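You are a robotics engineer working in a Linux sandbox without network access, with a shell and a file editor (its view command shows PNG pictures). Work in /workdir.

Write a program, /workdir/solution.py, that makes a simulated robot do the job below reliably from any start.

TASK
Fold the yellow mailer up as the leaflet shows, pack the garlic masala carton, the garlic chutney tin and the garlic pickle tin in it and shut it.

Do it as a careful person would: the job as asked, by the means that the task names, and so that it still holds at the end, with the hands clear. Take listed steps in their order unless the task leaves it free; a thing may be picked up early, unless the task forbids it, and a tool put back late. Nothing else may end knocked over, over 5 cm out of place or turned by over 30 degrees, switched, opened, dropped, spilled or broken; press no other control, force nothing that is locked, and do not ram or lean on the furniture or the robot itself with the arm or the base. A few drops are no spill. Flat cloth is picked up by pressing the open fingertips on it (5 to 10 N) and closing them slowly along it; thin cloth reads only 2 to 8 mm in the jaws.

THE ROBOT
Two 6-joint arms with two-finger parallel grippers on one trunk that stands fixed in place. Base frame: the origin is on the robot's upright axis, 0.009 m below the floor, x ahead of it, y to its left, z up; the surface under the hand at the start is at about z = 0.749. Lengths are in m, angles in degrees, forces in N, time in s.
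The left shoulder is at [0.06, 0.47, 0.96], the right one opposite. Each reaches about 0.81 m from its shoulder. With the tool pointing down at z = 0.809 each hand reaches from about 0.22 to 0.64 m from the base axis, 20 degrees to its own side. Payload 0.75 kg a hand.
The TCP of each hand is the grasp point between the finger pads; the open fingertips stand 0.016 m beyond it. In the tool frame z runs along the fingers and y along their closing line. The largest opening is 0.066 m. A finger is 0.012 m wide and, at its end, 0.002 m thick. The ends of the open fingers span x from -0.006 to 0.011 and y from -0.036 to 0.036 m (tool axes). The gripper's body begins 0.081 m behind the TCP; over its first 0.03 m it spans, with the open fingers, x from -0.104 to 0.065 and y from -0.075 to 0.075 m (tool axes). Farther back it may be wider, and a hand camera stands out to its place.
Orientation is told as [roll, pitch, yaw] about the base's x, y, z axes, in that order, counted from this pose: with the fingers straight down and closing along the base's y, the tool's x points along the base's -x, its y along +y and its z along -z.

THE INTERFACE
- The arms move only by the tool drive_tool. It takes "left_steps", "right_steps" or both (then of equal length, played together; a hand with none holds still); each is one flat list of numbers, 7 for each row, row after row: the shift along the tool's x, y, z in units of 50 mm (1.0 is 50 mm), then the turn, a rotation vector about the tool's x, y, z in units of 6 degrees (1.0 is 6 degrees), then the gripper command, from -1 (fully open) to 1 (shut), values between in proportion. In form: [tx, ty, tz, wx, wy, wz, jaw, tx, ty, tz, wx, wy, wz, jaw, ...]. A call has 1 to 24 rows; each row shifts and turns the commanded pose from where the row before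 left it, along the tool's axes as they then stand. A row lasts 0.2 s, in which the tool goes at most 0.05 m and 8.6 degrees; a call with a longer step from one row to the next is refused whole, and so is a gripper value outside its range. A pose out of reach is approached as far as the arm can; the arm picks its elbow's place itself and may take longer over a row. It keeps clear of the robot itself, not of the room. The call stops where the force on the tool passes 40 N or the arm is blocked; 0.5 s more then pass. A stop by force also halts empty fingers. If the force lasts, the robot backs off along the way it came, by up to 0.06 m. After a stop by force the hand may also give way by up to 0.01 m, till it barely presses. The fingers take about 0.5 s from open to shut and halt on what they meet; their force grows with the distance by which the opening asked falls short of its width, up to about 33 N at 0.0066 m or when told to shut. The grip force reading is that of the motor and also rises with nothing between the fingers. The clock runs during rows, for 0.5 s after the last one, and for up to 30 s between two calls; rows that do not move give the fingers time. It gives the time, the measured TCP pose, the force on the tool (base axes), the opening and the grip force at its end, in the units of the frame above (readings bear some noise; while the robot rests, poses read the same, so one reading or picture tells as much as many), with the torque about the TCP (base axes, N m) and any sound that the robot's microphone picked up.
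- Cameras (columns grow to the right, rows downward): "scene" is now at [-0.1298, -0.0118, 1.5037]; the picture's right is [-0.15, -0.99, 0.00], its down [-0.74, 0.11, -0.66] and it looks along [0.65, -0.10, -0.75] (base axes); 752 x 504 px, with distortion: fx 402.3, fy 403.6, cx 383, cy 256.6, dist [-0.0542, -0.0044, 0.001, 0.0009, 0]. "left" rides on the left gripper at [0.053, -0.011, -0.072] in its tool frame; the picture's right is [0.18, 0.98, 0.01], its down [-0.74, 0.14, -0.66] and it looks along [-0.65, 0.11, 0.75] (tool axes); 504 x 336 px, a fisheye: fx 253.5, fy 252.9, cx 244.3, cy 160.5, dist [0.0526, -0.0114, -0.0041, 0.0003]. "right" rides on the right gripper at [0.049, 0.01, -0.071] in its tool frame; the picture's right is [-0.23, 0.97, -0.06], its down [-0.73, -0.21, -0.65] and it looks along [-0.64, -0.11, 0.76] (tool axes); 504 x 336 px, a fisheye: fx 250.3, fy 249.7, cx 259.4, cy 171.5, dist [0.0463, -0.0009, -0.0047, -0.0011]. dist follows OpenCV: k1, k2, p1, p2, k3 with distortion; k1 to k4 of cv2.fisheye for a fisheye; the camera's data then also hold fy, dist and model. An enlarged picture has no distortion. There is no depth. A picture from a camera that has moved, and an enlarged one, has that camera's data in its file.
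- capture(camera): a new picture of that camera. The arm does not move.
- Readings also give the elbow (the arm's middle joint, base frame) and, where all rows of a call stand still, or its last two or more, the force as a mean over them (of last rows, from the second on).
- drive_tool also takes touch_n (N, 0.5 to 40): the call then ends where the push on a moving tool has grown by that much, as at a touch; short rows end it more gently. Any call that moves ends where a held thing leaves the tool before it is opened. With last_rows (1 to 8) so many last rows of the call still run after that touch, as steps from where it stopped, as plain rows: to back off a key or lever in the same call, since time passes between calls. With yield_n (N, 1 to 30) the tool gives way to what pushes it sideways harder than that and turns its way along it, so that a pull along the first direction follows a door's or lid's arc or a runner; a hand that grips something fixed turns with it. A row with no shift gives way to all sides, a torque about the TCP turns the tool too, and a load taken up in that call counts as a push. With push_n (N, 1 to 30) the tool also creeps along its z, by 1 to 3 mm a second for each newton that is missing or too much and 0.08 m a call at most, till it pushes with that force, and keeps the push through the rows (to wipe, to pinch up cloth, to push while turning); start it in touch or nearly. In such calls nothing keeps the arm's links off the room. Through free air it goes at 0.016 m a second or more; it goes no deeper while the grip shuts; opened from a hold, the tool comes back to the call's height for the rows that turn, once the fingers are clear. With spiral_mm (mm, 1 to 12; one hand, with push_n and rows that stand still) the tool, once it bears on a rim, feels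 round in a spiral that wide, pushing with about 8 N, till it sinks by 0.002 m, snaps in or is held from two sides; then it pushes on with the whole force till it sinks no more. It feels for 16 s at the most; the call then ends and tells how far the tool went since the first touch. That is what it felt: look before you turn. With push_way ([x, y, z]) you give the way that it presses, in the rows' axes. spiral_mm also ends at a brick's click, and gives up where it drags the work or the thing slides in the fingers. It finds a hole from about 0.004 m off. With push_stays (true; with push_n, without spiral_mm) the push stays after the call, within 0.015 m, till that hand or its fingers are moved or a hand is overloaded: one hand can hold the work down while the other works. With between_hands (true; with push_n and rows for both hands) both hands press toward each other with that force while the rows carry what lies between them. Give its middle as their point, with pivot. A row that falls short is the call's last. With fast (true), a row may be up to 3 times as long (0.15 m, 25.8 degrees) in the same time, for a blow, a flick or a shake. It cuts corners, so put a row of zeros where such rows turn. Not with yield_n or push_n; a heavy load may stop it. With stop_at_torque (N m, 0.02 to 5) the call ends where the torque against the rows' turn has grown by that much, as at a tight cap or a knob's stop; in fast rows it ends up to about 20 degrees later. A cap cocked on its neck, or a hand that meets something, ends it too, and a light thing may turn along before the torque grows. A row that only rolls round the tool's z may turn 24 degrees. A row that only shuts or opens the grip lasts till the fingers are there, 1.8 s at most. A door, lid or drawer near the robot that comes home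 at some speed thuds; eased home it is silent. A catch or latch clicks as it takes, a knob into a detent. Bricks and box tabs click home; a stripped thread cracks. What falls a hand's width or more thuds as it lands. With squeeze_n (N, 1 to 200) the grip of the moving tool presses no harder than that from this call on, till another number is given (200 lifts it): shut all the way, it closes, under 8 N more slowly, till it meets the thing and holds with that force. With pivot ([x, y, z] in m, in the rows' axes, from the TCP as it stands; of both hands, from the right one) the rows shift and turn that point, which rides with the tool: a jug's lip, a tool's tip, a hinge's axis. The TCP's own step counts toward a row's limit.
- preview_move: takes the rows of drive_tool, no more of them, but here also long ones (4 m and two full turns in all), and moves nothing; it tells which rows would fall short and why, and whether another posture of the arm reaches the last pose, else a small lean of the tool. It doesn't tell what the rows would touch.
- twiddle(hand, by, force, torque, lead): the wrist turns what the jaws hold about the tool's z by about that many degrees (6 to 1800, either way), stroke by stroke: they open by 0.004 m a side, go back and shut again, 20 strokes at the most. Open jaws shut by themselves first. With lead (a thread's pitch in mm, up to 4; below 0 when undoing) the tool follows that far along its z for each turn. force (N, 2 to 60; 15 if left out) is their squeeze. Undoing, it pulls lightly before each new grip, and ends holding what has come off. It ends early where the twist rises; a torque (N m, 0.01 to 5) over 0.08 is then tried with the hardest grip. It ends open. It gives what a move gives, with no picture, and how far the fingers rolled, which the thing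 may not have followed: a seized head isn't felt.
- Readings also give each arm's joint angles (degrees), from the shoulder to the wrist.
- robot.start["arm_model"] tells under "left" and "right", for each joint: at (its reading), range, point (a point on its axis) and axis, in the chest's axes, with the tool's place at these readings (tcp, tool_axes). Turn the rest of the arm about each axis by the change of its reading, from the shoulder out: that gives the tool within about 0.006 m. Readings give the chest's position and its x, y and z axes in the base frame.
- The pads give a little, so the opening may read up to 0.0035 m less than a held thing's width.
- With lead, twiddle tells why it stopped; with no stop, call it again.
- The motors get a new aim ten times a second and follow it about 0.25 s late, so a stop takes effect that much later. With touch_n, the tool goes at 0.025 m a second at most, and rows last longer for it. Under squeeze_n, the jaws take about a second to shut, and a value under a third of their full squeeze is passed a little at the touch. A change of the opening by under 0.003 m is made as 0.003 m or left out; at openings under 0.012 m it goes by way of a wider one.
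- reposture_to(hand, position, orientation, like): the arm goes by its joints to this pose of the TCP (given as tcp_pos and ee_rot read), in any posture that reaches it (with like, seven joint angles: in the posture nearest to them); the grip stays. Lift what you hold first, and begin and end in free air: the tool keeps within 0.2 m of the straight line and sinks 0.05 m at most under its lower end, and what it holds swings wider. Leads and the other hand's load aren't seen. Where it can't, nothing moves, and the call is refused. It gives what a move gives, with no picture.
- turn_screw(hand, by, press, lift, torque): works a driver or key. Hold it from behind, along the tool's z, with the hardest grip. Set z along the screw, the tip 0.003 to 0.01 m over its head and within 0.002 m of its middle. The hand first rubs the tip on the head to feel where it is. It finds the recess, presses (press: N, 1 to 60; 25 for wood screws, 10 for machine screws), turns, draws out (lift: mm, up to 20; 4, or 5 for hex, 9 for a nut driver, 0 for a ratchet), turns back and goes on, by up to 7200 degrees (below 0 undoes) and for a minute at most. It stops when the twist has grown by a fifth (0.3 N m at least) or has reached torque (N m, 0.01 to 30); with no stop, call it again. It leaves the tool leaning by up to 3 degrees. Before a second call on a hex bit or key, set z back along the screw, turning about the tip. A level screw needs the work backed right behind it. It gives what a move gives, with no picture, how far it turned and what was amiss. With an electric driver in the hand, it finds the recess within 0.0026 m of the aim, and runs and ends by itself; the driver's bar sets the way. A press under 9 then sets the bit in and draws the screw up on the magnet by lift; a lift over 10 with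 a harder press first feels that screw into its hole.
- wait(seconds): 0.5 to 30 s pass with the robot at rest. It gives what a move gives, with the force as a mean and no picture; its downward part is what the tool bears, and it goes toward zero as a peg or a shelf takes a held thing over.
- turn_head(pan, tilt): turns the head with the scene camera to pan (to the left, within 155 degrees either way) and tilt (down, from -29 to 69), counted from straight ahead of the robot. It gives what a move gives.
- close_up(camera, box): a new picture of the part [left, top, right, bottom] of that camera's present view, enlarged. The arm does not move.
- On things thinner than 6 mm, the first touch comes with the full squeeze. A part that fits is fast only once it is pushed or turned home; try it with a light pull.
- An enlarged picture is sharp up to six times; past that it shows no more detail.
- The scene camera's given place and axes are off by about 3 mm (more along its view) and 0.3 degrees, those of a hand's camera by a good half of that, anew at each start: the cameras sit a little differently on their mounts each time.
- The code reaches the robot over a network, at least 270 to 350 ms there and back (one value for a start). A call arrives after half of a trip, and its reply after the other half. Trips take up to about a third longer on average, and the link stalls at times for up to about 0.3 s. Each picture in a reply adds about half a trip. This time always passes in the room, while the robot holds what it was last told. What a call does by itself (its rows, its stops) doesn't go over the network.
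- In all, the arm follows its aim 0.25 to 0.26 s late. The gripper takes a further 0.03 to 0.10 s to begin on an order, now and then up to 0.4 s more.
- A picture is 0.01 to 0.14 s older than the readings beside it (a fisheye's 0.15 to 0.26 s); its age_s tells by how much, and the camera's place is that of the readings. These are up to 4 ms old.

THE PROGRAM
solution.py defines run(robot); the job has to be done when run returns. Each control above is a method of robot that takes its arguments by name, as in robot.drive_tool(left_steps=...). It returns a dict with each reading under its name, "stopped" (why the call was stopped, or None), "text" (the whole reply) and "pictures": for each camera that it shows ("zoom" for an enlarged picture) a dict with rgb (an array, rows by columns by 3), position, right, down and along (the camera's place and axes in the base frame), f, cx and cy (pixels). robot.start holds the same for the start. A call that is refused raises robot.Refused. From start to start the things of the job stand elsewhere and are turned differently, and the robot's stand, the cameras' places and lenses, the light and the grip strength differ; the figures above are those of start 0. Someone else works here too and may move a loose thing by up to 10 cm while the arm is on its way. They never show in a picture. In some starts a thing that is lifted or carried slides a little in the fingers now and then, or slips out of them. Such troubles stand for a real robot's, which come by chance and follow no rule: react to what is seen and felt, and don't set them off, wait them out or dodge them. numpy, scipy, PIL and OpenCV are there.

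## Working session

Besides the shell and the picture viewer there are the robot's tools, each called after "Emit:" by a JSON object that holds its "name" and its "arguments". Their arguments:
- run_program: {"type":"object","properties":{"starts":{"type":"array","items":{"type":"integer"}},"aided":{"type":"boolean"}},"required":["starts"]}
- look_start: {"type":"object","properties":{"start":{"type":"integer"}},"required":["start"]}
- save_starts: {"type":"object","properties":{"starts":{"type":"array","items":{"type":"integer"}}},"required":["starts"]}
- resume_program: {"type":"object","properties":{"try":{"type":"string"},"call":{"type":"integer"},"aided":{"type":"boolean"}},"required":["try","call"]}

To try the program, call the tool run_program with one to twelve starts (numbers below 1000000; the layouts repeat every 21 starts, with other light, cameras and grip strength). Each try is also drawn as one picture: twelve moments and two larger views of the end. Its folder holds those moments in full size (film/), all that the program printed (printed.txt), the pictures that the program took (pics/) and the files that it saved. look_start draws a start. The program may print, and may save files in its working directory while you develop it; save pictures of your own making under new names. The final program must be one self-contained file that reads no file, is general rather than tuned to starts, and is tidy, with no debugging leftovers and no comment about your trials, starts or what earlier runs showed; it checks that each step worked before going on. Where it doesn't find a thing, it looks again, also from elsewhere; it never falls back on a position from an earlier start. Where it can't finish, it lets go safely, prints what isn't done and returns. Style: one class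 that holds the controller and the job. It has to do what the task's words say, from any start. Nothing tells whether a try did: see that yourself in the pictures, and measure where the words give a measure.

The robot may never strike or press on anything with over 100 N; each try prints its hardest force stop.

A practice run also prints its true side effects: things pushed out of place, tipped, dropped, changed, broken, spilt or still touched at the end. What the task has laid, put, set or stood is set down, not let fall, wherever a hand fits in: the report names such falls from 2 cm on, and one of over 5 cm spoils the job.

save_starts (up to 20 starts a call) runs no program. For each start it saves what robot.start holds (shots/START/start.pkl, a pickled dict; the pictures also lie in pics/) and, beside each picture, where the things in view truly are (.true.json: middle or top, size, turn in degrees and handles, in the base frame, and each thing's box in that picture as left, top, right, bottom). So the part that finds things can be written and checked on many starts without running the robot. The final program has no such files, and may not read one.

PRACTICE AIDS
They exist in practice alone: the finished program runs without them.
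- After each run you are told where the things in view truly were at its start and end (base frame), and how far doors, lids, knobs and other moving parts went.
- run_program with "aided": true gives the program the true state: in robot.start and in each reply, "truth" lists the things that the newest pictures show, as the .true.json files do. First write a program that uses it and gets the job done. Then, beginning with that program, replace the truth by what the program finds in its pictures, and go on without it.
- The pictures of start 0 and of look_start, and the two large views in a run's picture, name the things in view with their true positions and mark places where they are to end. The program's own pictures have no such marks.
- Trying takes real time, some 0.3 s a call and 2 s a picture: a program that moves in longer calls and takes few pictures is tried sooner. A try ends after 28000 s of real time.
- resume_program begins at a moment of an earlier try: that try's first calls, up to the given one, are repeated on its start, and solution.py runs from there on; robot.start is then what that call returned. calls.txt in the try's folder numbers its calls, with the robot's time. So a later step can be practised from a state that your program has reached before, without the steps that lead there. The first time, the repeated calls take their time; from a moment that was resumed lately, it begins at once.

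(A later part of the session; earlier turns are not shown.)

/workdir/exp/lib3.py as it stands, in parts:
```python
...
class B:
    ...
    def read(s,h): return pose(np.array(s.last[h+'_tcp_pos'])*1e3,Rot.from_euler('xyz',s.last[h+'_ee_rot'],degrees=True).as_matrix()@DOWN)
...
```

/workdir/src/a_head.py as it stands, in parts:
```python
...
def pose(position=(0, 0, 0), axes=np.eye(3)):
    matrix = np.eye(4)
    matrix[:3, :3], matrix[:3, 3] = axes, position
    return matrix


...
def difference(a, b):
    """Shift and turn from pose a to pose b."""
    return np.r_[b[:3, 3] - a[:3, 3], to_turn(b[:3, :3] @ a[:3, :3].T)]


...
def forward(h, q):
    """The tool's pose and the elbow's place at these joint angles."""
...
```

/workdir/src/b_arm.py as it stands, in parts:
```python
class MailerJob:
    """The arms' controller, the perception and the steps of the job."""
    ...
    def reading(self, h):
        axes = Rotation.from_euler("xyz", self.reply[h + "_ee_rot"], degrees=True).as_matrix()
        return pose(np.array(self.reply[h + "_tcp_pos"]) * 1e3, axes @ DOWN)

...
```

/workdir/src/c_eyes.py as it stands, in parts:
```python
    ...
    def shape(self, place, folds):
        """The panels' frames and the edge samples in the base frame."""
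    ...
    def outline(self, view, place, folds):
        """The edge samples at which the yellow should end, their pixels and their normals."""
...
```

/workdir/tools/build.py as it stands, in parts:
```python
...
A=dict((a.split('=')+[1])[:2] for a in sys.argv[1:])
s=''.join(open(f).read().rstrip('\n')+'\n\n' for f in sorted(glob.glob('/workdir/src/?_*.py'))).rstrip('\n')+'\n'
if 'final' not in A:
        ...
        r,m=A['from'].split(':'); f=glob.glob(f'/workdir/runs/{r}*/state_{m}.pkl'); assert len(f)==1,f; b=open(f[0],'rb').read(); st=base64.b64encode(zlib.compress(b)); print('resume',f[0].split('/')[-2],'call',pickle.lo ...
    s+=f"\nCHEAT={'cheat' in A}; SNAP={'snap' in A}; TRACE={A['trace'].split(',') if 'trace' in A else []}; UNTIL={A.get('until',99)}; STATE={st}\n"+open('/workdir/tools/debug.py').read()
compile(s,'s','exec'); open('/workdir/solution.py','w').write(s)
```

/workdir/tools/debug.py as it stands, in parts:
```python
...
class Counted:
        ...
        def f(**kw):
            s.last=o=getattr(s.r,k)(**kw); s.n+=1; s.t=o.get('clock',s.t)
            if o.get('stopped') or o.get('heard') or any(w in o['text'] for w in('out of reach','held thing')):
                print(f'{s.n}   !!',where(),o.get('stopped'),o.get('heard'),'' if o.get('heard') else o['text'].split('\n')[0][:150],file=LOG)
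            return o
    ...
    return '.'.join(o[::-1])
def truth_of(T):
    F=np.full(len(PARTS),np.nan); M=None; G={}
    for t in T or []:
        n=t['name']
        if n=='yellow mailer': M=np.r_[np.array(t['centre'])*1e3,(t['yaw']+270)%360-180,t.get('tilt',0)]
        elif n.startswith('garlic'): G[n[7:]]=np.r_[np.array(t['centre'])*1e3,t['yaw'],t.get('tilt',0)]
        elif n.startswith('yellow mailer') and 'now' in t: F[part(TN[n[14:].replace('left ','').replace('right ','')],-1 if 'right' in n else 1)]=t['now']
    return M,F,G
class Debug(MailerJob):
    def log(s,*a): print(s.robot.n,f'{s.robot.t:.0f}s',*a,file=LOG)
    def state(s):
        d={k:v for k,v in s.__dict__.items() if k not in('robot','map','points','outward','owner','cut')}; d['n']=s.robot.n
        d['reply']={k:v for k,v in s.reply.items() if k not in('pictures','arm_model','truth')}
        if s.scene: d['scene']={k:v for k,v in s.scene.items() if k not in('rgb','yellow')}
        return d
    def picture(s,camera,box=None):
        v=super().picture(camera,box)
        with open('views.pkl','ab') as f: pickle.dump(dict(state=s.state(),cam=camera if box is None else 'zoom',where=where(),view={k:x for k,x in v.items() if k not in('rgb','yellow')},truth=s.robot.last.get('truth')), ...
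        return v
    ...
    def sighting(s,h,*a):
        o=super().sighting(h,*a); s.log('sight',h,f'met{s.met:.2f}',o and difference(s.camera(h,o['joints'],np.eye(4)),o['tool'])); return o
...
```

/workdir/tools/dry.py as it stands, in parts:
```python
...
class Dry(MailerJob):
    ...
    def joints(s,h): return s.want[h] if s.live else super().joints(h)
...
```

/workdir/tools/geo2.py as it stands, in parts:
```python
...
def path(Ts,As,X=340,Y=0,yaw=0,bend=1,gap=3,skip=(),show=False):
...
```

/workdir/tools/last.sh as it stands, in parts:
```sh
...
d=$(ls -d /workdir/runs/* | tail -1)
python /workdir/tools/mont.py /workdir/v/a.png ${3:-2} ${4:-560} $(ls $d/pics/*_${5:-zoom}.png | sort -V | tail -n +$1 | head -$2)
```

Emit:
{"name": "run_program", "arguments": {"starts": [3,0,8,14], "aided": true}}

```text
start 3: the program ran to its end; ended at 771 s after 339 calls; force stops 3, the hardest at 40 N; side effects: none; picture: runs/050_start3/film.png
truly, at the start (base frame, m): yellow mailer middle [0.341, 0.027, 0.741], turned -94.0 degrees; garlic masala carton middle [0.335, 0.349, 0.75], turned -116.0 degrees; yellow mailer inside top [0.345, 0.027, 0.743], turned -94.0 degrees; garlic chutney tin middle [0.393, -0.288, 0.749], turned -113.0 degrees; garlic pickle tin middle [0.505, -0.345, 0.751], turned 167.0 degrees; yellow mailer left outer wall middle [0.35, 0.157, 0.741], turned to 0.0 degrees (shut 90.0, open 0.0); yellow mailer left wall top middle [0.353, 0.192, 0.741], turned to 0.0 degrees (shut 90.0, open 0.0); yellow mailer left front ear middle [0.258, 0.156, 0.741], turned to -0.0 degrees (shut 90.0, open 0.0); yellow mailer right inner wall middle [0.328, -0.171, 0.741], turned to 0.0 degrees (shut 90.0, open 0.0); yellow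 mailer right wall top middle [0.33, -0.137, 0.741], turned to 0.0 degrees (shut 90.0, open 0.0); yellow mailer front wall middle [0.249, 0.034, 0.741], turned to 0.0 degrees (shut 90.0, open 0.0); yellow mailer left back ear middle [0.441, 0.143, 0.741], turned to 0.0 degrees (shut 90.0, open 0.0); yellow mailer right outer wall middle [0.332, -0.102, 0.741], turned to 0.0 degrees (shut 90.0, open 0.0); yellow mailer left inner wall middle [0.355, 0.226, 0.741], turned to 0.0 degrees (shut 90.0, open 0.0); yellow mailer back wall middle [0.434, 0.021, 0.741], turned to -0.0 degrees (shut 90.0, open 0.0); yellow mailer right front ear middle [0.241, -0.089, 0.741], turned to -0.0 degrees (shut 90.0, open 0.0)
truly, at the end (base frame, m): yellow mailer middle [0.344, -0.057, 0.741], turned -86.0 degrees; garlic masala carton middle [0.332, 0.376, 0.75], turned -116.0 degrees; yellow mailer inside top [0.348, -0.057, 0.743], turned -86.0 degrees; garlic chutney tin middle [0.43, -0.424, 0.749], turned -113.0 degrees; garlic pickle tin middle [0.537, -0.378, 0.751], turned 167.0 degrees; yellow mailer right lid wing middle [0.437, -0.161, 0.863], turned to 0.0 degrees (shut 90.0, open 0.0); yellow mailer right inner wall middle [0.359, -0.256, 0.742], turned to -0.0 degrees (shut 90.0, open 0.0); yellow mailer right wall top middle [0.356, -0.222, 0.741], turned to 0.9 degrees (shut 90.0, open 0.0); yellow mailer right back ear middle [0.392, -0.154, 0.776], turned to 80.1 degrees (shut 90.0, open 0.0); yellow mailer right outer wall middle [0.354, -0.187, 0.741], turned to -0.0 degrees (shut 90.0, open 0.0); yellow mailer right front ear middle [0.313, -0.159, 0.775], turned to 80.6 degrees (shut 90.0, open 0.0); yellow mailer tuck flap middle [0.446, -0.05, 0.948],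 turned to -0.0 degrees (shut 90.0, open 0.0); yellow mailer left inner wall middle [0.329, 0.141, 0.742], turned to 0.2 degrees (shut 90.0, open 0.0); yellow mailer lid middle [0.429, -0.051, 0.862], turned to -0.1 degrees (shut 90.0, open 0.0); yellow mailer left lid wing middle [0.421, 0.059, 0.863], turned to 0.1 degrees (shut 90.0, open 0.0); yellow mailer left wall top middle [0.332, 0.107, 0.741], turned to 0.1 degrees (shut 90.0, open 0.0)
truly, parts that move: yellow mailer left outer wall turns from 90 (shut) to 0 (open) degrees: 0 at the start, -0.5 to 1.8 on the way, 0 at the end; yellow mailer left wall top turns from 90 (shut) to 0 (open) degrees: 0 at the start, 0 to 0.8 on the way, 0.1 at the end; yellow mailer left front ear turns from 90 (shut) to 0 (open) degrees: -0 at the start, -13.4 to 135.7 on the way, 80.6 at the end; yellow mailer right inner wall turns from 90 (shut) to 0 (open) degrees: 0 at the start, -0.1 to 0 on the way, -0 at the end; yellow mailer right wall top turns from 90 (shut) to 0 (open) degrees: 0 at the start, -0.1 to 1.1 on the way, 0.9 at the end; yellow mailer front wall turns from 90 (shut) to 0 (open) degrees: 0 at the start, 0 to 142.6 on the way, 82.8 at the end; yellow mailer left back ear turns from 90 (shut) to 0 (open) degrees: 0 at the start, -22.5 to 134.9 on the way, 80.1 at the end; yellow mailer right outer wall turns from 90 (shut) to 0 (open) degrees: 0 at the start, -0.1 to 2.4 on the way, -0 at the end
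Stopped: the left top does not come up off the table. Not done: 6, 7, 8, 9, 10, 11, 12, 13, 14, 15, 16.

start 0: the program ran to its end; ended at 885 s after 398 calls; force stops 1, the hardest at 40 N; side effects: none; picture: runs/050_start0/film.png
truly, at the start (base frame, m): yellow mailer middle [0.385, -0.125, 0.751], turned -104.0 degrees; garlic masala carton middle [0.431, -0.356, 0.758], turned 136.0 degrees; yellow mailer inside top [0.388, -0.126, 0.752], turned -104.0 degrees; garlic chutney tin middle [0.655, 0.153, 0.759], turned -22.0 degrees; garlic pickle tin middle [0.251, -0.498, 0.761], turned -156.0 degrees; yellow mailer left front ear middle [0.326, 0.017, 0.751], turned to -0.0 degrees (shut 90.0, open 0.0); yellow mailer front wall middle [0.295, -0.102, 0.751], turned to 0.0 degrees (shut 90.0, open 0.0); yellow mailer left outer wall middle [0.417, 0.001, 0.751], turned to 0.0 degrees (shut 90.0, open 0.0); yellow mailer right inner wall middle [0.335, -0.318, 0.751], turned to 0.0 degrees (shut 90.0, open 0.0); yellow mailer left wall top middle [0.425, 0.035, 0.751], turned to 0.0 degrees (shut 90.0, open 0.0); yellow mailer right wall top middle [0.344, -0.284, 0.751], turned to 0.0 degrees (shut 90.0, open 0.0); yellow mailer left inner wall middle [0.434, 0.068, 0.751], turned to 0.0 degrees (shut 90.0, open 0.0); yellow mailer right back ear middle [0.443, -0.266, 0.751], turned to 0.0 degrees (shut 90.0, open 0.0); yellow mailer right outer wall middle [0.352, -0.251, 0.751], turned to 0.0 degrees (shut 90.0, open 0.0); yellow mailer right front ear middle [0.265, -0.221, 0.751], turned to -0.0 degrees (shut 90.0, open 0.0); yellow mailer left back ear middle [0.504, -0.029, 0.751], turned to 0.0 degrees (shut 90.0,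 open 0.0)
truly, at the end (base frame, m): yellow mailer middle [0.362, -0.015, 0.751], turned -91.0 degrees; garlic masala carton middle [0.414, -0.438, 0.758], turned 136.0 degrees; yellow mailer inside top [0.366, -0.015, 0.752], turned -91.0 degrees; garlic chutney tin middle [0.579, 0.196, 0.759], turned -22.0 degrees; garlic pickle tin middle [0.251, -0.498, 0.761], turned -156.0 degrees; yellow mailer right lid wing middle [0.427, -0.126, 0.874], turned to 0.1 degrees (shut 90.0, open 0.0); yellow mailer left inner wall middle [0.366, 0.176, 0.777], turned to 29.8 degrees (shut 90.0, open 0.0); yellow mailer right wall top middle [0.36, -0.11, 0.814], turned to 88.3 degrees (shut 90.0, open 0.0); yellow mailer right outer wall middle [0.36, -0.113, 0.782], turned to 89.5 degrees (shut 90.0, open 0.0); yellow mailer right back ear middle [0.395, -0.11, 0.782], turned to 89.5 degrees (shut 90.0, open 0.0); yellow mailer right inner wall middle [0.36, -0.106, 0.783], turned to 91.1 degrees (shut 90.0, open 0.0); yellow mailer right front ear middle [0.325, -0.109, 0.782], turned to 89.5 degrees (shut 90.0, open 0.0); yellow mailer left wall top middle [0.365, 0.15, 0.756], turned to 8.0 degrees (shut 90.0, open 0.0); yellow mailer left lid wing middle [0.432, 0.094, 0.874], turned to -1.4 degrees (shut 90.0, open 0.0); yellow mailer tuck flap middle [0.434, -0.016, 0.961], turned to -0.0 degrees (shut 90.0, open 0.0); yellow mailer left outer wall middle [0.365, 0.115, 0.753], turned to 4.1 degrees (shut 90.0, open 0.0)
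truly, parts that move: yellow mailer left front ear turns from 90 (shut) to 0 (open) degrees: -0 at the start, -19.4 to 133.8 on the way, 75 at the end; yellow mailer front wall turns from 90 (shut) to 0 (open) degrees: 0 at the start, 0 to 143.4 on the way, 88.3 at the end; yellow mailer left outer wall turns from 90 (shut) to 0 (open) degrees: 0 at the start, 0 to 16.5 on the way, 4.1 at the end; yellow mailer right inner wall turns from 90 (shut) to 0 (open) degrees: 0 at the start, 0 to 107.6 on the way, 91.1 at the end; yellow mailer left wall top turns from 90 (shut) to 0 (open) degrees: 0 at the start, 0 to 20.2 on the way, 8 at the end; yellow mailer right wall top turns from 90 (shut) to 0 (open) degrees: 0 at the start, 0 to 94.8 on the way, 88.3 at the end; yellow mailer left inner wall turns from 90 (shut) to 0 (open) degrees: 0 at the start, 0 to 59.4 on the way, 29.8 at the end; yellow mailer right back ear turns from 90 (shut) to 0 (open) degrees: 0 at the start, -22.9 to 134.9 on the way, 89.5 at the end
Stopped: the left top does not come up off the table. Not done: 8, 9, 10, 11, 12, 13, 14, 15, 16.

start 8: the program ran to its end; ended at 302 s after 166 calls; force stops 2, the hardest at 42 N; side effects: none; picture: runs/050_start8/film.png
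truly, at the start (base frame, m): yellow mailer middle [0.343, 0.028, 0.733], turned -64.0 degrees; garlic masala carton middle [0.637, -0.146, 0.742], turned -34.0 degrees; yellow mailer inside top [0.347, 0.03, 0.735], turned -64.0 degrees; garlic chutney tin middle [0.596, -0.352, 0.742], turned -136.0 degrees; garlic pickle tin middle [0.482, 0.329, 0.743], turned 135.0 degrees; yellow mailer right front ear middle [0.314, -0.122, 0.733], turned to -0.0 degrees (shut 90.0, open 0.0); yellow mailer right outer wall middle [0.4, -0.089, 0.733], turned to 0.0 degrees (shut 90.0, open 0.0); yellow mailer right wall top middle [0.415, -0.12, 0.733], turned to 0.0 degrees (shut 90.0, open 0.0); yellow mailer right inner wall middle [0.43, -0.151, 0.733], turned to 0.0 degrees (shut 90.0, open 0.0); yellow mailer left outer wall middle [0.286, 0.145, 0.733], turned to 0.0 degrees (shut 90.0, open 0.0); yellow mailer left back ear middle [0.372, 0.178, 0.733], turned to 0.0 degrees (shut 90.0, open 0.0); yellow mailer left wall top middle [0.271, 0.176, 0.733], turned to 0.0 degrees (shut 90.0, open 0.0); yellow mailer front wall middle [0.26, -0.013, 0.733], turned to 0.0 degrees (shut 90.0, open 0.0); yellow mailer left inner wall middle [0.256, 0.207, 0.733], turned to 0.0 degrees (shut 90.0, open 0.0); yellow mailer back wall middle [0.427, 0.069, 0.733], turned to -0.0 degrees (shut 90.0, open 0.0); yellow mailer left front ear middle [0.207, 0.098, 0.733], turned to -0.0 degrees (shut 90.0, open 0.0)
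truly, at the end (base frame, m): yellow mailer middle [0.359, -0.007, 0.733], turned -64.0 degrees; garlic masala carton middle [0.568, -0.179, 0.742], turned -34.0 degrees; yellow mailer inside top [0.363, -0.005, 0.735], turned -64.0 degrees; garlic chutney tin middle [0.596, -0.352, 0.742], turned -136.0 degrees; garlic pickle tin middle [0.445, 0.407, 0.743], turned 134.0 degrees; yellow mailer right front ear middle [0.33, -0.157, 0.733], turned to 0.0 degrees (shut 90.0, open 0.0); yellow mailer left inner wall middle [0.273, 0.173, 0.733], turned to 0.0 degrees (shut 90.0, open 0.0); yellow mailer right inner wall middle [0.446, -0.186, 0.733], turned to 0.0 degrees (shut 90.0, open 0.0); yellow mailer right wall top middle [0.431, -0.155, 0.733], turned to 0.0 degrees (shut 90.0, open 0.0); yellow mailer left lid wing middle [0.478, 0.173, 0.733], turned to 0.0 degrees (shut 90.0, open 0.0); yellow mailer left back ear middle [0.389, 0.144, 0.734], turned to 1.4 degrees (shut 90.0, open 0.0); yellow mailer left wall top middle [0.288, 0.142, 0.733], turned to 0.0 degrees (shut 90.0, open 0.0); yellow mailer right outer wall middle [0.416, -0.124, 0.733], turned to -0.0 degrees (shut 90.0, open 0.0); yellow mailer left outer wall middle [0.303, 0.111, 0.733], turned to -0.0 degrees (shut 90.0, open 0.0); yellow mailer front wall middle [0.276, -0.047, 0.733], turned to -0.0 degrees (shut 90.0, open 0.0)
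truly, parts that move: yellow mailer right front ear turns from 90 (shut) to 0 (open) degrees: -0 at the start, -0 to -0 on the way, 0 at the end; yellow mailer right outer wall turns from 90 (shut) to 0 (open) degrees: 0 at the start, 0 to 0 on the way, -0 at the end; yellow mailer right wall top turns from 90 (shut) to 0 (open) degrees: 0 at the start, 0 to 0 on the way, 0 at the end; yellow mailer right inner wall turns from 90 (shut) to 0 (open) degrees: 0 at the start, 0 to 0 on the way, 0 at the end; yellow mailer left outer wall turns from 90 (shut) to 0 (open) degrees: 0 at the start, 0 to 0 on the way, -0 at the end; yellow mailer left back ear turns from 90 (shut) to 0 (open) degrees: 0 at the start, 0 to 4.4 on the way, 1.4 at the end; yellow mailer left wall top turns from 90 (shut) to 0 (open) degrees: 0 at the start, 0 to 0 on the way, 0 at the end; yellow mailer front wall turns from 90 (shut) to 0 (open) degrees: 0 at the start, 0 to 0 on the way, -0 at the end
Stopped: the left back_ear does not come up off the table. Not done: 2, 3, 4, 5, 6, 7, 8, 9, 10, 11, 12, 13, 14, 15, 16.

start 14: the program ran to its end; ended at 119 s after 75 calls; force stops 0; side effects: none; picture: runs/050_start14/film.png
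truly, at the start (base frame, m): yellow mailer middle [0.278, 0.023, 0.732], turned -59.0 degrees; garlic masala carton middle [0.43, 0.392, 0.741], turned 89.0 degrees; yellow mailer inside top [0.281, 0.025, 0.733], turned -59.0 degrees; garlic chutney tin middle [0.212, -0.271, 0.74], turned 117.0 degrees; garlic pickle tin middle [0.38, -0.308, 0.743], turned -135.0 degrees; yellow mailer back wall middle [0.358, 0.071, 0.732], turned to -0.0 degrees (shut 90.0, open 0.0); yellow mailer left back ear middle [0.294, 0.175, 0.732], turned to 0.0 degrees (shut 90.0, open 0.0); yellow mailer lid middle [0.436, 0.117, 0.732], turned to -0.0 degrees (shut 90.0, open 0.0); yellow mailer left lid wing middle [0.381, 0.213, 0.732], turned to 0.0 degrees (shut 90.0, open 0.0); yellow mailer left outer wall middle [0.211, 0.135, 0.732], turned to 0.0 degrees (shut 90.0, open 0.0); yellow mailer left wall top middle [0.194, 0.165, 0.732], turned to 0.0 degrees (shut 90.0, open 0.0); yellow mailer right back ear middle [0.419, -0.036, 0.732], turned to 0.0 degrees (shut 90.0, open 0.0); yellow mailer right lid wing middle [0.493, 0.022, 0.732], turned to 0.0 degrees (shut 90.0, open 0.0); yellow mailer right wall top middle [0.361, -0.119, 0.732], turned to 0.0 degrees (shut 90.0, open 0.0); yellow mailer right inner wall middle [0.379, -0.148, 0.732], turned to 0.0 degrees (shut 90.0, open 0.0); yellow mailer right front ear middle [0.261, -0.129, 0.732], turned to -0.0 degrees (shut 90.0, open 0.0)
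truly, at the end (base frame, m): yellow mailer middle [0.278, 0.023, 0.732], turned -59.0 degrees; garlic masala carton middle [0.43, 0.392, 0.741], turned 89.0 degrees; yellow mailer inside top [0.281, 0.025, 0.733], turned -59.0 degrees; garlic chutney tin middle [0.212, -0.271, 0.74], turned 117.0 degrees; garlic pickle tin middle [0.435, -0.425, 0.743], turned -135.0 degrees; yellow mailer left lid wing middle [0.381, 0.213, 0.732], turned to 0.0 degrees (shut 90.0, open 0.0); yellow mailer left back ear middle [0.294, 0.175, 0.732], turned to 0.0 degrees (shut 90.0, open 0.0); yellow mailer right inner wall middle [0.379, -0.148, 0.732], turned to 0.0 degrees (shut 90.0, open 0.0); yellow mailer left inner wall middle [0.176, 0.195, 0.732], turned to 0.0 degrees (shut 90.0, open 0.0); yellow mailer tuck flap middle [0.512, 0.162, 0.732], turned to -0.0 degrees (shut 90.0, open 0.0); yellow mailer left wall top middle [0.194, 0.165, 0.732], turned to 0.0 degrees (shut 90.0, open 0.0); yellow mailer lid middle [0.436, 0.117, 0.732], turned to -0.0 degrees (shut 90.0, open 0.0); yellow mailer right wall top middle [0.361, -0.119, 0.732], turned to 0.0 degrees (shut 90.0, open 0.0); yellow mailer left outer wall middle [0.211, 0.135, 0.732], turned to 0.0 degrees (shut 90.0, open 0.0); yellow mailer right front ear middle [0.261, -0.129, 0.732], turned to -0.0 degrees (shut 90.0, open 0.0); yellow mailer right outer wall middle [0.344, -0.089, 0.732], turned to 0.0 degrees (shut 90.0, open 0.0)
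truly, parts that move: yellow mailer back wall turns from 90 (shut) to 0 (open) degrees: -0 at the start, -0 to -0 on the way, -0 at the end; yellow mailer left back ear turns from 90 (shut) to 0 (open) degrees: 0 at the start, 0 to 0 on the way, 0 at the end; yellow mailer lid turns from 90 (shut) to 0 (open) degrees: -0 at the start, -0 to -0 on the way, -0 at the end; yellow mailer left lid wing turns from 90 (shut) to 0 (open) degrees: 0 at the start, 0 to 0 on the way, 0 at the end; yellow mailer left outer wall turns from 90 (shut) to 0 (open) degrees: 0 at the start, 0 to 0 on the way, 0 at the end; yellow mailer left wall top turns from 90 (shut) to 0 (open) degrees: 0 at the start, 0 to 0 on the way, 0 at the end; yellow mailer right back ear turns from 90 (shut) to 0 (open) degrees: 0 at the start, 0 to 0 on the way, 0 at the end; yellow mailer right lid wing turns from 90 (shut) to 0 (open) degrees: 0 at the start, 0 to 0 on the way, 0 at the end
Stopped: the chutney tin is out of reach. Not done: 1, 2, 3, 4, 5, 6, 7, 8, 9, 10, 11, 12, 13, 14, 15, 16.
```

```bash
cd /workdir && sed -E 's/array//g; s/ +/ /g' runs/050_start3/log.txt | grep -v '  *> make_room' | cut -c1-230
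```

```text
4 5s look survey:3.find_blank:8 True met0.99 M[337.7 27.6 739.8 -3.6] err[-3.3 0.6 -1.2 0.4] 
5 5s look survey:3.find_blank:9 True met1.00 M[337.7 27.6 739.6 -3.6] err[-3.3 0.6 -1.4 0.4] 
8 11s look survey:7.calibrate:15 True met1.00 M[337.6 27.6 739.6 -3.6] err[-3.4 0.6 -1.4 0.4] 
9 11s sight left met1.00 [-1.3 0.6 1.9 -3.2 2.4 3.6]
12 15s sight left met0.92 [-0.3 -1.2 -1.2 0.6 0.4 -0. ]
15 20s sight left met1.00 [ 0.6 1.3 1.1 -0.3 -0.2 0.5]
18 26s sight left met0.97 [-9.3 0.1 0.7 -0.2 0.1 0.2]
21 30s look survey:7.calibrate:15 True met1.00 M[337.6 27.6 739.6 -3.6] err[-3.4 0.6 -1.4 0.4] 
22 30s sight left met0.95 [-5.8 -2. -0.1 -0.2 -0.1 0. ]
25 35s sight left met0.99 [-3.7 2.7 -0.9 -0.4 -0. 0. ]
28 39s sight left met0.96 [-3.7 1.6 0.2 0.3 -0. 0.3]
31 46s sight left met0.99 [ 0.7 -0.3 0.8 0.2 0.1 -0. ]
33 51s errors left [-1.3 0. -0.1 3.6 -0.4 0.8 -5.9 1.4 8.1 -0.5 0.7 0.1 -2.1 1.7 5.7 0.1 -0.3 -0. ]
36 56s look survey:7.calibrate:15 True met1.00 M[337.5 27.6 739.6 -3.6] err[-3.5 0.6 -1.4 0.4] 
37 56s sight right met1.00 [-0.2 -0. -2.5 -1.8 1.5 -0.6]
40 60s sight right met0.97 [ 0.1 -0.6 0.5 0.5 0.1 0.1]
43 65s sight right met0.98 [-0.3 -4. 0.7 -0.5 0.3 -0.5]
46 71s sight right met0.88 [-2.2 -2.8 -0.4 0.1 0.3 -0. ]
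49 75s look survey:7.calibrate:15 True met1.00 M[337.5 27.7 739.6 -3.6] err[-3.5 0.7 -1.4 0.4] 
50 75s sight right met0.96 [ 0.3 0.8 0.8 -0.2 0.2 0.1]
53 80s sight right met0.98 [-0.3 -1.9 -0.7 0.3 0. 0.2]
56 84s sight right met0.99 [-0.3 -0.4 1.1 -0.2 0.2 0.1]
59 91s sight right met1.00 [ 0.5 1. 1. -0.3 0.3 -0.1]
61 96s errors right [ 0.4 1.2 -0.4 -0.3 1.6 1.1 4.2 -0.6 4.9 0.2 -0.1 0. -0.5 0.4 -0.3 -0.1 -0.2 0. ]
61 96s table -3.000000226646413 [212.9 34.2 739.6] leaflet (([692.9, 80.4]), np.float64(-15.446316367692559))
61 96s MARK 0
61 96s STEP setting the goods aside
62 96s spot make_room:4.find_goods:3 pickle tin (([ 503.2, -342.6, 0. ]), False) true [ 505. -345. 751. 167. 0.]
62 96s spot make_room:4.find_goods:3 chutney tin (([ 392.4, -285.6, 0. ]), False) true [ 393. -288. 749. -113. 0.]
62 96s spot make_room:4.find_goods:3 masala carton (([332. , 349.6, 63.4]), True) true [ 335. 349. 750. -116. 0.]
65 104s spot make_room:5.clear_table:21.take:11 pickle tin (([ 503.2, -342.2, 0. ]), False) true [ 505. -345. 751. 167. 0.]
75 122s spot make_room:5.clear_table:38.find_goods:3 pickle tin (([ 535.2, -374.6, 0. ]), False) true [ 537. -378. 751. 167. 0.]
78 126s spot make_room:5.clear_table:21.take:11 chutney tin (([ 391.7, -284.8, 0. ]), False) true [ 393. -288. 749. -113. 0.]
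88 143s spot make_room:5.clear_table:38.find_goods:3 chutney tin (([ 430.4, -421. , 90. ]), False) true [ 430. -424. 749. -113. 0.]
91 151s spot make_room:5.clear_table:21.take:11 masala carton (([330.4, 348.9, 64.1]), True) true [ 335. 349. 750. -116. 0.]
101 169s spot make_room:5.clear_table:38.find_goods:3 masala carton (([328.9, 376.2, 65.2]), True) true [ 332. 376. 750. -116. 0.]
101 169s MARK 1
101 169s STEP raising the back wall
103 172s look raise_wall:11.hold:11 True met0.99 M[337.5 27.7 739.6 -3.6] err[-3.5 0.7 -1.4 0.4] Rfe3(-0)
107 179s look raise_wall:11.hold:15 True met0.99 M[337.6 27.6 739.6 -3.6] err[-3.4 0.6 -1.4 0.4] Rfe3(-0)
117 203s look raise_wall:13.lift_edge:19 True met0.99 M[337.4 26.8 739.6 -3.3] err[-3.6 0.8 -1.4 0.7] Lbe27 Rfe3
123 !! raise_wall:17.pinch:12 stopped in row 3 (left hand): the force on the tool passed its limit at 40 N (the readings are from after the stop); the commanded pose is now the measured one None clock: 221.1
124 !! raise_wall:17.pinch:13 stopped in row 2 (left hand): the held thing left the tool; the commanded pose is now the measured one None clock: 222.9
126 226s pinch left back_ear True 2.1
141 271s look raise_wall:31 False met0.95 M[381.2 -63.7 739.6 17.4] err[-2.8 1.3 -1.4 0.4] b84 Lbe4 Rbe-4
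141 271s MARK 2
141 271s STEP raising the front wall
145 282s look raise_wall:11.hold:11 True met0.95 M[381.1 -63.9 739.6 17.3] err[-2.9 1.1 -1.4 0.3] b84 Lbe4 Rbe-6
149 289s look raise_wall:11.hold:15 True met0.97 M[387.1 -67.4 739.6 18. ] err[-2.9 1.6 -1.4 0. ] b84 Lbe4 Rbe-7
158 309s look raise_wall:13.lift_edge:19 True met0.95 M[387.4 -67.4 739.6 18. ] err[-2.6 1.6 -1.4 0. ] b84 Lbe4 Rbe-6 Rfe28(30)
164 326s pinch right front_ear True 2.1
178 371s look raise_wall:31 True met0.91 M[337.2 0.8 739.6 0.4] err[-3.8 0.8 -1.4 0.4] b80 f86 Lbe3 Rbe-7 Rfe5
178 371s MARK 3
178 371s STEP folding the right ears in
180 375s look fold_ears:2.hold:11 True met0.89 M[337.1 0.8 739.6 0.4] err[-3.9 0.8 -1.4 0.4] b80 f87 Lbe3 Rbe-7 Rfe5
184 381s look fold_ears:2.hold:15 True met0.89 M[338.6 -0.9 739.6 0.6] err[-4.4 0.1 -1.4 0.6] b80 f87 Lbe3 Rbe-7 Rfe5
191 400s pinch right back_ear True 1.8
201 434s look fold_ears:16 True met0.87 M[338.7 -1.1 739.6 0.6] err[-4.3 0.9 -1.4 0.6] b79 f86 Lbe3 Rbe81 Rfe5
209 455s pinch right front_ear True 1.8
218 487s look fold_ears:16 True met0.87 M[337.6 -1.8 739.6 -0.1] err[-3.4 1.2 -1.4 -0.1] b79 f87 Lbe3 Rbe80 Rfe82
220 492s MARK 4
220 492s STEP folding the left ears in
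223 501s look fold_ears:2.hold:11 True met0.90 M[335.5 2. 739.6 0. ] err[-3.5 1. -1.4 0. ] b79 f87 Lbe3 Rbe80 Rfe81
227 507s look fold_ears:2.hold:15 True met0.88 M[336.4 3.6 739.6 0.1] err[-3.6 0.6 -1.4 0.1] b79 f87 Lbe2 Rbe80 Rfe81
234 525s pinch left back_ear True 2.1
244 557s look fold_ears:16 True met0.87 M[337.7 3.5 739.6 -0.4] err[-4.3 0.5 -1.4 0.6] b80 f87 Lbe81 Rbe80 Rfe82
252 579s pinch left front_ear True 1.8
261 611s look fold_ears:16 True met0.93 M[337.3 3.7 739.6 0. ] err[-3.7 0.7 -1.4 0. ] b80 f87 Lbe80 Rbe81 Lfe81 Rfe82
263 616s MARK 5
263 616s STEP raising the left outer wall
265 617s look crease_side:3.hold:11 True met0.89 M[336.5 2.6 739.6 -0.1] err[-4.5 0.6 -1.4 -0.1] b80 f87 Lbe80 Rbe80 Lfe81 Rfe82
269 624s look crease_side:3.hold:15 True met0.87 M[337.4 3.8 739.6 -0.1] err[-3.6 0.8 -1.4 -0.1] b80 f87 Lbe81 Rbe80 Lfe81 Rfe82
273 !! crease_side:7.lift_edge:11 stopped in row 3 (left hand): the force on the tool passed its limit at 40 N (the readings are from after the stop); the commanded pose is now the measured one None clock: 630.9
279 645s look crease_side:7.lift_edge:19 False met0.88 M[337.6 -9.4 739.6 0.6] err[-4.4 0.6 -1.4 0.6] b80 f87(85) Lbe81 Rbe80 Lfe82 Rfe82(81)
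289 666s look crease_side:7.lift_edge:19 True met0.88 M[338. -19.1 739.6 1.4] err[-4. 0.9 -1.4 0.4] b80 f87(85) Lbe81 Rbe80 Lfe81 Rfe82
299 687s look crease_side:7.lift_edge:19 True met0.89 M[338.2 -30.8 739.6 2.6] err[-3.8 1.2 -1.4 0.6] b80 f87(85) Lbe81 Rbe80 Lfe81 Rfe81
309 708s look crease_side:7.lift_edge:19 True met0.90 M[338.9 -36.8 739.6 3.1] err[-4.1 1.2 -1.4 0.1] b80 f87(85) Lbe81 Rbe80 Lfe82 Rfe81
319 729s look crease_side:7.lift_edge:19 True met0.90 M[339.4 -45.5 739.6 3.9] err[-3.6 0.5 -1.4 -0.1] b79 f87(85) k3 Lbe81 Rbe80 Lfe82 Rfe81
323 !! crease_side:7.lift_edge:11 stopped in row 4 (left hand): the force on the tool passed its limit at 40 N (the readings are from after the stop); the commanded pose is now the measured one None clock: 735.1
329 750s look crease_side:7.lift_edge:19 True met0.89 M[341. -56.3 739.6 4.7] err[-4. 0.7 -1.4 0.7] b79 f87(85) k3 Lbe81 Rbe80 Lfe82 Rfe81
```

```bash
cd /workdir && cat > tools/lg.sh <<'E'
# lg.sh run start [grep]  -> compact log
sed -E 's/array//g; s/np.float64//g; s/\. / /g; s/\.([],])/\1/g; s/ +/ /g; s/\(the readings are from after the stop\)//; s/; the commanded pose.*//; s/stopped in row [0-9]+ //; s/the force on the tool passed its limit at//; s/make_room:[0-9]+\.//; s/\[ /[/g' /workdir/runs/$1_start$2/log.txt | grep -E "${3:-.}" | cut -c1-${W:-200}
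E
for s in 0 8 14; do bash tools/lg.sh 050 $s 'sight|errors|table [-0-9]|!!|lift_edge|find_blank:9|FAIL'; echo; done
```

```text
5 5s look survey:3.find_blank:9 True met1.00 M[384.9 -123 750 -14.1] err[-0.1 2 -1 -0.1] 
9 12s sight left met0.98 [1.1 4.7 -0.8 -0.1 2 0.6]
12 16s sight left met0.99 [-2.3 -0.9 0.7 0.2 -0.2 -0.1]
15 20s sight left met0.95 [1.9 14.1 -3.1 1 -0.2 1.3]
18 26s sight left met0.86 [12.1 4.4 2.1 0.2 0.1 0.2]
22 30s sight left met0.90 [6.5 6.1 -0.8 -0.1 0.4 -0.3]
25 34s sight left met0.95 [-4.3 5.6 -3.4 0.1 -0.1 0.8]
28 39s sight left met0.99 [1.6 -1.1 0.5 0.1 0.3 -0 ]
31 46s sight left met0.99 [-0.9 -0.6 0.8 0 -0.2 -0 ]
33 52s errors left [-0.6 -0.2 0.8 1.6 1 -0 2.8 1.9 3.7 -0.4 -0.1 0 -1.5 -0 6.3 -0.1 0 0 ]
37 55s sight right met1.00 [-0.6 7 -1.8 -3.6 -4 5.7]
40 59s sight right met0.98 [-1 -0.8 0.2 0.2 -0.1 -0.1]
43 63s sight right met0.98 [-1.1 -9.8 -2 -1 -0.3 -1 ]
46 69s sight right met0.85 [15 -13.2 -6.3 -0 0.5 0.2]
50 73s sight right met0.81 [0.5 6.5 2 -0.3 0.7 0.1]
53 77s sight right met0.96 [1.1 -1.8 -0.9 -0.1 0.1 0 ]
56 81s sight right met0.99 [-5 -1.1 -1.4 0.2 0.3 -0.1]
59 86s sight right met0.84 [-2.2 -1 -1.2 -0.2 0 -0 ]
61 90s errors right [1.6 0 0.4 -4.6 -1.7 -2.6 -1.3 4.7 1.1 -0.1 -0.1 0.1 1.3 0.8 0.7 0 -0 -0 ]
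61 90s table -9.000000444255447 [254.7 -102.4 750 ] leaflet (([795.3, -99 ]), (-18.557637670761093))
104 169s look raise_wall:13.lift_edge:19 True met1.00 M[385.3 -122.5 750 -14.1] err[0.3 1.5 -1 -0.1] Rbe4
113 187s look raise_wall:13.lift_edge:19 True met1.00 M[387.4 -122.3 750 -13.5] err[0.4 1.7 -1 0.5] Rbe30
153 289s look raise_wall:13.lift_edge:19 True met0.90 M[403.6 72.2 750 -25.8] err[-0.4 1.2 -1 0.2] b83 Rbe3 Lfe5
162 307s look raise_wall:13.lift_edge:19 True met0.92 M[403.7 72.2 750 -25.8] err[-0.3 1.2 -1 0.2] b83 Rbe3 Lfe27(29)
166 !! raise_wall:17.pinch:12 (left hand):  40 N 
283 631s look crease_side:7.lift_edge:19 True met0.90 M[353.3 -14.2 750 0.2] err[-0.7 0.8 -1 0.2] b77 f83 Lbe80 Rbe81 Lfe81 Rfe82 Rt33(27!!) Ri-0(7!!)
309 !! roll_side:25 None click, click 
338 759s look crease_side:7.lift_edge:19 True met0.83 M[362.4 -12.3 750 0 ] err[-0.6 0.7 -1 0 ] b88 f90 Lbe80 Rbe90 Lfe76 Rfe90 Ro91(90) Lt35(8!!) Rt94(88) Li-0(28!!) Ri94(91)
348 780s look crease_side:7.lift_edge:19 True met0.86 M[362.7 -12.4 750 -0.1] err[-1.3 1.6 -1 -0.1] b88 f90 Lbe80 Rbe90 Lfe76 Rfe90 Lo3 Ro92(90) Lt10(8) Rt93(88) Li26(29) Ri94(91)
358 801s look crease_side:7.lift_edge:19 True met0.86 M[363.4 -12.6 750 -0.5] err[-0.6 1.4 -1 0.5] b88 f89 Lbe80 Rbe90 Lfe76 Rfe90 Lo3 Ro91(90) Lt11(8) Rt93(88) Li25(29) Ri94(91)
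368 822s look crease_side:7.lift_edge:19 True met0.86 M[363.7 -12.8 750 -0.6] err[-0.3 1.2 -1 0.4] b88 f90 Lbe80 Rbe90 Lfe76 Rfe90 Lo4 Ro92(90) Lt12(8) Rt93(88) Li25(30) Ri94(91)
378 844s look crease_side:7.lift_edge:19 True met0.84 M[363.6 -12.8 750 -0.6] err[-1.4 1.2 -1 0.4] b88 f90 Lbe80 Rbe90 Lfe76 Rfe90 Lo5 Ro92(90) Lt12(8) Rt93(88) Li24(30) Ri94(91)
388 865s look crease_side:7.lift_edge:19 True met0.85 M[363.7 -12.8 750 -0.6] err[-1.3 1.2 -1 0.4] b88 f90 Lbe80 Rbe90 Lfe76 Rfe90 Lo6 Ro91(90) Lt12(8) Rt93(88) Li24(30) Ri94(91)

5 4s look survey:3.find_blank:9 True met1.00 M[341.2 28.5 734.3 26 ] err[-1.8 0.5 1.3 0 ] 
9 10s sight left met0.99 [1.2 3.4 -3.6 3.7 0.4 -1.2]
12 14s sight left met0.99 [-0.9 1.2 -0.2 0.1 -0 0.3]
15 18s sight left met0.90 [-0.8 11.4 -1.7 1.7 0.1 1 ]
18 25s sight left met0.85 [4.1 8.6 -1.2 -0.2 0.5 0.2]
22 28s sight left met0.90 [-8.2 -2 -2 -0.2 -0.3 -0 ]
25 33s sight left met0.99 [-0.3 1 0.5 0 -0.1 0.1]
28 38s sight left met0.85 [-1.4 -0.3 -0.3 0.2 0.3 -0 ]
31 44s sight left met1.00 [-1.3 -1.7 1.9 0.4 -0 0.1]
33 49s errors left [0.8 0.7 0 -2.1 1.7 0.5 5 0.9 9.4 0 -0.4 -0 -1.8 1.6 8.3 -0.2 -0.1 0 ]
37 53s sight right met0.99 [-2 4 1.9 -1 -1.1 -2.2]
40 57s sight right met1.00 [-2.5 -0.1 0.4 -0.5 -0.4 -0 ]
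43 62s sight right met0.92 [0.8 3.9 -1 0.6 -0.1 0.3]
46 68s sight right met0.97 [9.5 3.5 -2.5 0.2 -0.1 0.2]
50 72s sight right met0.94 [5.5 0.2 2.4 -0.1 0.6 0.3]
53 76s sight right met0.99 [2.7 -1 0.1 0.2 0.1 0.2]
56 80s sight right met0.97 [-1.2 -1.2 -0.5 0 0.2 -0.3]
59 84s sight right met0.90 [-0.5 0.9 2.3 -0.6 0.3 -0.1]
61 90s errors right [0.7 0.3 -0.4 -2.4 -0.4 3.7 -3.8 4.1 1.1 0.1 0.2 0 -0.3 -0.8 -3.4 0.1 0 0 ]
61 90s table 36.99999715149956 [228.7 -56.3 734.3] leaflet (([665.2, 233.7]), (26.72736173301468))
78 !! clear_table:21.take:5.rake:9 None None clock: 126.5
111 194s look raise_wall:13.lift_edge:19 True met0.98 M[341.9 25.9 734.3 26.2] err[-2.1 -0.1 1.3 0.2] 
115 !! raise_wall:13.lift_edge:11 (left hand):  40 N 
120 212s look raise_wall:13.lift_edge:19 True met0.98 M[345.2 21 734.3 26.5] err[-1.8 0 1.3 0.5] 
129 229s look raise_wall:13.lift_edge:19 True met0.98 M[348.6 16.2 734.3 26.8] err[-2.4 0.2 1.3 -0.2] 
133 !! raise_wall:13.lift_edge:11 (left hand):  42 N 
138 246s look raise_wall:13.lift_edge:19 True met0.98 M[352.4 7.9 734.3 26.3] err[-2.6 -0.1 1.3 0.3] 
147 264s look raise_wall:13.lift_edge:19 True met0.98 M[354.5 1.8 734.3 26.1] err[-2.5 0.8 1.3 0.1] 
156 281s look raise_wall:13.lift_edge:19 True met0.98 M[357 -6.1 734.3 25.8] err[-2 0.9 1.3 -0.2] 

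5 4s look survey:3.find_blank:9 True met0.99 M[275.6 26.3 732 30.4] err[-2.4 3.3 -0 -0.6] 
9 10s sight left met1.00 [-1.8 5.6 -1.1 -0.8 0.8 -1.4]
12 14s sight left met1.00 [-1.7 1.3 -0.4 -0.3 -0.3 -0.1]
15 19s sight left met0.93 [3.1 6 -1.2 1 -0 1.1]
18 25s sight left met0.81 [16.3 10.7 -5 -0.2 0.4 0.1]
22 29s sight left met0.85 [3.3 -3.3 1.8 0.5 0.5 0.2]
25 33s sight left met0.99 [-0.7 1.8 -1.2 -0.1 -0.2 0 ]
28 38s sight left met0.95 [-2.6 -0.3 -0.2 0.3 0.3 -0 ]
31 44s sight left met1.00 [-0.9 -0.6 0.4 0.2 -0 -0 ]
33 49s errors left [-0.5 0.7 0.8 2.9 -0.7 -3.4 2 8 11.3 -0 -0.6 0 0.5 0.8 7.7 -0.2 -0.2 0 ]
37 54s sight right met0.99 [-0.9 6.4 -3 -1 -0.6 0.5]
40 58s sight right met1.00 [-2.7 -0.2 0.9 -0.1 -0.2 0.2]
43 62s sight right met0.92 [0.4 -9.6 -3.1 -1 -0.6 -0.8]
46 68s sight right met0.97 [14.8 -12.3 -5.1 0.3 0.3 -0 ]
50 72s sight right met0.89 [0.2 4.8 2.2 -0.6 0.5 -0.1]
53 77s sight right met0.97 [1.9 -1.5 -0.3 0.2 -0.1 0.2]
56 81s sight right met0.96 [0.1 0.4 0.6 -0.3 0.3 0.1]
59 88s sight right met1.00 [-1.3 0.3 0 -0.2 -0.3 0 ]
61 93s errors right [0.3 0.4 -0.5 -1.4 0.3 0.3 -3.1 5.7 2.2 0.2 0.4 0 -1.9 -0.5 2.8 0.1 0.1 -0 ]
61 93s table 3.000000226646413 [111.8 17.7 732 ] leaflet (([620 , 142.7]), (8.22672246410817))
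```

```bash
cd /workdir && export OMP_NUM_THREADS=1 && cat > tools/rp.py <<'E'
"""replay helpers"""
import sys,pickle,glob,os,re
exec(compile(''.join(open(f).read() for f in sorted(glob.glob('/workdir/src/?_*.py'))),'job','exec'))
_d=open('/workdir/tools/debug.py').read(); exec(_d[_d.index('TN='):_d.index('LOG=')]); exec(_d[_d.index('def truth_of'):_d.index('class Debug')])
np.set_printoptions(precision=1,suppress=True,linewidth=200)
def views(run):
    out=[]; d=glob.glob(f'/workdir/runs/{run}')[0]
    with open(d+'/views.pkl','rb') as f:
        while f.peek(1): v=pickle.load(f); v['n']=v['state']['n']; v['file']=f"{d}/pics/{v['n']:03d}_{v['cam']}.png"; out.append(v)
    return out
class Fake:
    start=pickle.load(open('/workdir/shots/0/start.pkl','rb'))
    def capture(s,camera): return s.out
    def close_up(s,camera,box): return s.out
J=MailerJob(Fake())
def load(v,j=J):
    import copy
    j.__dict__.update(copy.deepcopy(v['state'])); w={k:x for k,x in v['view'].items() if k not in('pose','mount','arms')}; w['rgb']=cv2.imread(v['file'])[...,::-1].copy(); j.robot.out={'pictures':{v['cam']:w},**v['state']['reply']}
    if j.scene: j.scene['yellow']=np.zeros((504,752))
    return j.picture('scene',1) if v['cam']=='zoom' else j.picture(v['cam'])
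def draw(view,place,folds,k=1,j=J):
    im=cv2.resize(view['rgb'][...,::-1],None,fx=k,fy=k)
    for p in j.outline(view,place,folds)[1]: cv2.circle(im,tuple(np.int32((p+.5)*k)),1,(0,0,255),-1)
    return im
def grid(ims,cols,f='/workdir/v/a.png',w=None):
    H,W=ims[0].shape[:2]
    if w: H,W=H*w//W,w
    ims=[cv2.resize(i,(W,H),interpolation=cv2.INTER_AREA) for i in ims]; ims+=[ims[0]*0]*(-len(ims)%cols); cv2.imwrite(f,np.vstack([np.hstack(ims[i:i+cols]) for i in range(0,len(ims),cols)]))
E
cat > /tmp/a.py <<'E'
exec(open('/workdir/tools/rp.py').read())
ims=[]
for v in views('050_start14'):
    if v['cam']=='left' and 'sight' in v['where']:
        w=load(v); s=J.sighting('left',(20,8)); print(v['n'],w.get('age_s'),w.get('model'),J.joints('left'),J.want['left']-J.joints('left'),difference(forward('left',J.joints('left'))[0],J.reading('left')),s['mount'][:3,3])
        ims.append(draw({**w,'pose':s['tool']@s['mount']},J.mailer,J.folds))
grid(ims,3)
E
python /tmp/a.py
```

```text
[ WARN:0@0.342] global loadsave.cpp:275 findDecoder imread_('/workdir/runs/050_start14/pics/009_left.png'): can't open/read file: check file path/integrity
Traceback (most recent call last):
  File "/tmp/a.py", line 5, in <module>
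    w=load(v); s=J.sighting('left',(20,8)); print(v['n'],w.get('age_s'),w.get('model'),J.joints('left'),J.want['left']-J.joints('left'),difference(forward('left',J.joints('left'))[0],J.reading('left')),s['mount'][:3,3])
  File "<string>", line 18, in load
TypeError: 'NoneType' object is not subscriptable
```

View /workdir/v/a.png

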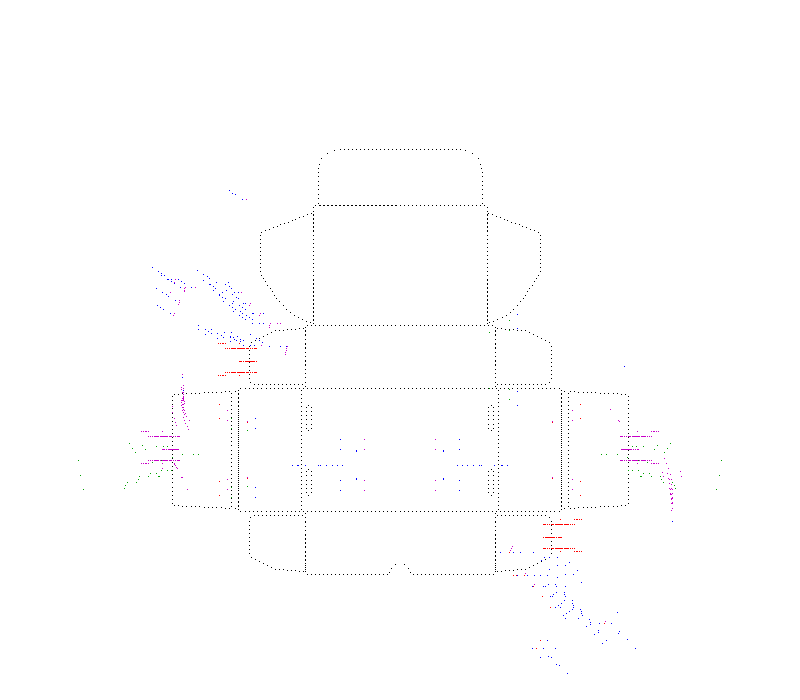

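```bash
cd /workdir && ls runs/050_start14/pics | grep png | tr '\n' ' '; head -12 runs/050_start14/calls.txt | tr '\n' ';'; echo; ls runs/050_start3/pics | grep png | tr '\n' ' '; ls runs/050_start3
```

```text
000_left.png 000_right.png 000_scene.png 003_scene.png 004_zoom.png 005_zoom.png 009_zoom.png 010_left.png 013_left.png 017_left.png 021_left.png 024_zoom.png 026_left.png 029_left.png 033_left.png 037_left.png 043_zoom.png 044_right.png 048_right.png 052_right.png 056_right.png 059_zoom.png 061_right.png 064_right.png 068_right.png 072_right.png 076_scene.png 080_right.png 092_scene.png 1 2.9 s drive_tool;2 4.4 s turn_head;3 4.7 s capture;4 5.7 s close_up;5 6.3 s close_up;6 9.4 s drive_tool;7 10.5 s drive_tool;8 10.9 s close_up;9 11.4 s capture;10 13.5 s drive_tool;11 14.5 s drive_tool;12 14.9 s capture;
000_left.png 000_right.png 000_scene.png 003_scene.png 004_zoom.png 005_zoom.png 009_zoom.png 010_left.png 014_left.png 017_left.png 021_left.png 025_zoom.png 026_left.png 029_left.png 033_left.png 037_left.png 043_zoom.png 044_right.png 048_right.png 052_right.png 056_right.png 060_zoom.png 061_right.png 064_right.png 068_right.png 072_right.png 076_scene.png 080_right.png 092_scene.png 095_right.png 107_scene.png 110_left.png 123_scene.png 125_zoom.png 130_zoom.png 142_zoom.png 170_zoom.png 175_zoom.png 179_zoom.png 189_zoom.png 213_zoom.png 215_zoom.png 219_zoom.png 239_zoom.png 258_zoom.png 263_zoom.png 268_zoom.png 286_zoom.png 305_zoom.png 309_zoom.png 313_zoom.png 324_zoom.png 334_zoom.png 345_zoom.png 356_zoom.png 366_zoom.png 377_zoom.png calls.txt
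film
film.png
log.txt
pics
printed.txt
solution.py
state_0.pkl
state_1.pkl
state_2.pkl
state_3.pkl
state_4.pkl
state_5.pkl
views.pkl
```

```bash
cd /workdir && export OMP_NUM_THREADS=1 && python - <<'E'
import sys; sys.path.insert(0,'/workdir/tools'); from ed import *
sub('/workdir/tools/rp.py','''v['file']=f"{d}/pics/{v['n']:03d}_{v['cam']}.png"; out.append(v)
''','''out.append(v)
    F=[f for n,f in sorted((int(os.path.basename(f).split('_')[0]),f) for f in glob.glob(d+'/pics/*.png'))][-len(out):]
    for v,f in zip(out,F): v['file']=f; assert v['cam'] in f
''')
E
python /tmp/a.py
```

```text
9 0.202 fisheye [45.8 17.2 98.6  6.5 53.2 42.4] [-0.1 -0.1  0.2 -0.4  0.2  0.1] [ 0. -0.  0.  0. -0. -0.] [ 53.5 -13.7 -73.6]
12 0.189 fisheye [40.3 30.7 96.1  3.2 49.4 49.4] [ 0.2  0.2  0.1  0.1 -0.1  0.1] [ 0. -0.  0.  0. -0.  0.] [ 53.  -14.  -72.8]
15 0.204 fisheye [ 39.1  21.8 127.9  93.   25.2 -36.4] [ 0.   0.2 -0.4 -0.7 -0.1  0.7] [-0.  0.  0.  0.  0.  0.] [ 53.2 -14.  -73.1]
18 0.185 fisheye [ 30.1  43.1  81.3  20.   70.4 -77.8] [ 0.  -0.3  0.6  0.4 -0.3 -0.3] [ 0.  0. -0.  0. -0. -0.] [ 53.4 -14.1 -73.4]
22 0.193 fisheye [ 44.7  22.  119.7   8.   32.8 -51.3] [-0.1  0.2 -0.4  0.   0.7 -0.1] [-0.  0. -0.  0.  0.  0.] [ 54.  -14.4 -73. ]
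25 0.206 fisheye [ 55.8  34.   97.   18.6  33.9 -38. ] [ 0.3  0.1  0.2 -0.2 -0.5  0.4] [-0.  0.  0. -0.  0.  0.] [ 53.3 -14.  -73.5]
28 0.184 fisheye [ 49.1  36.6  94.2 -13.3  32.3 -70. ] [-0.3 -0.1 -0.4  0.3  0.5 -0.5] [0. 0. 0. 0. 0. 0.] [ 53.3 -13.9 -73.5]
31 0.175 fisheye [ 46.9  22.3 100.3   4.6  46.5  45.3] [ 0.3  0.1  0.1 -0.3 -0.4  0.2] [ 0. -0. -0.  0.  0. -0.] [ 53.5 -14.  -72.5]
```

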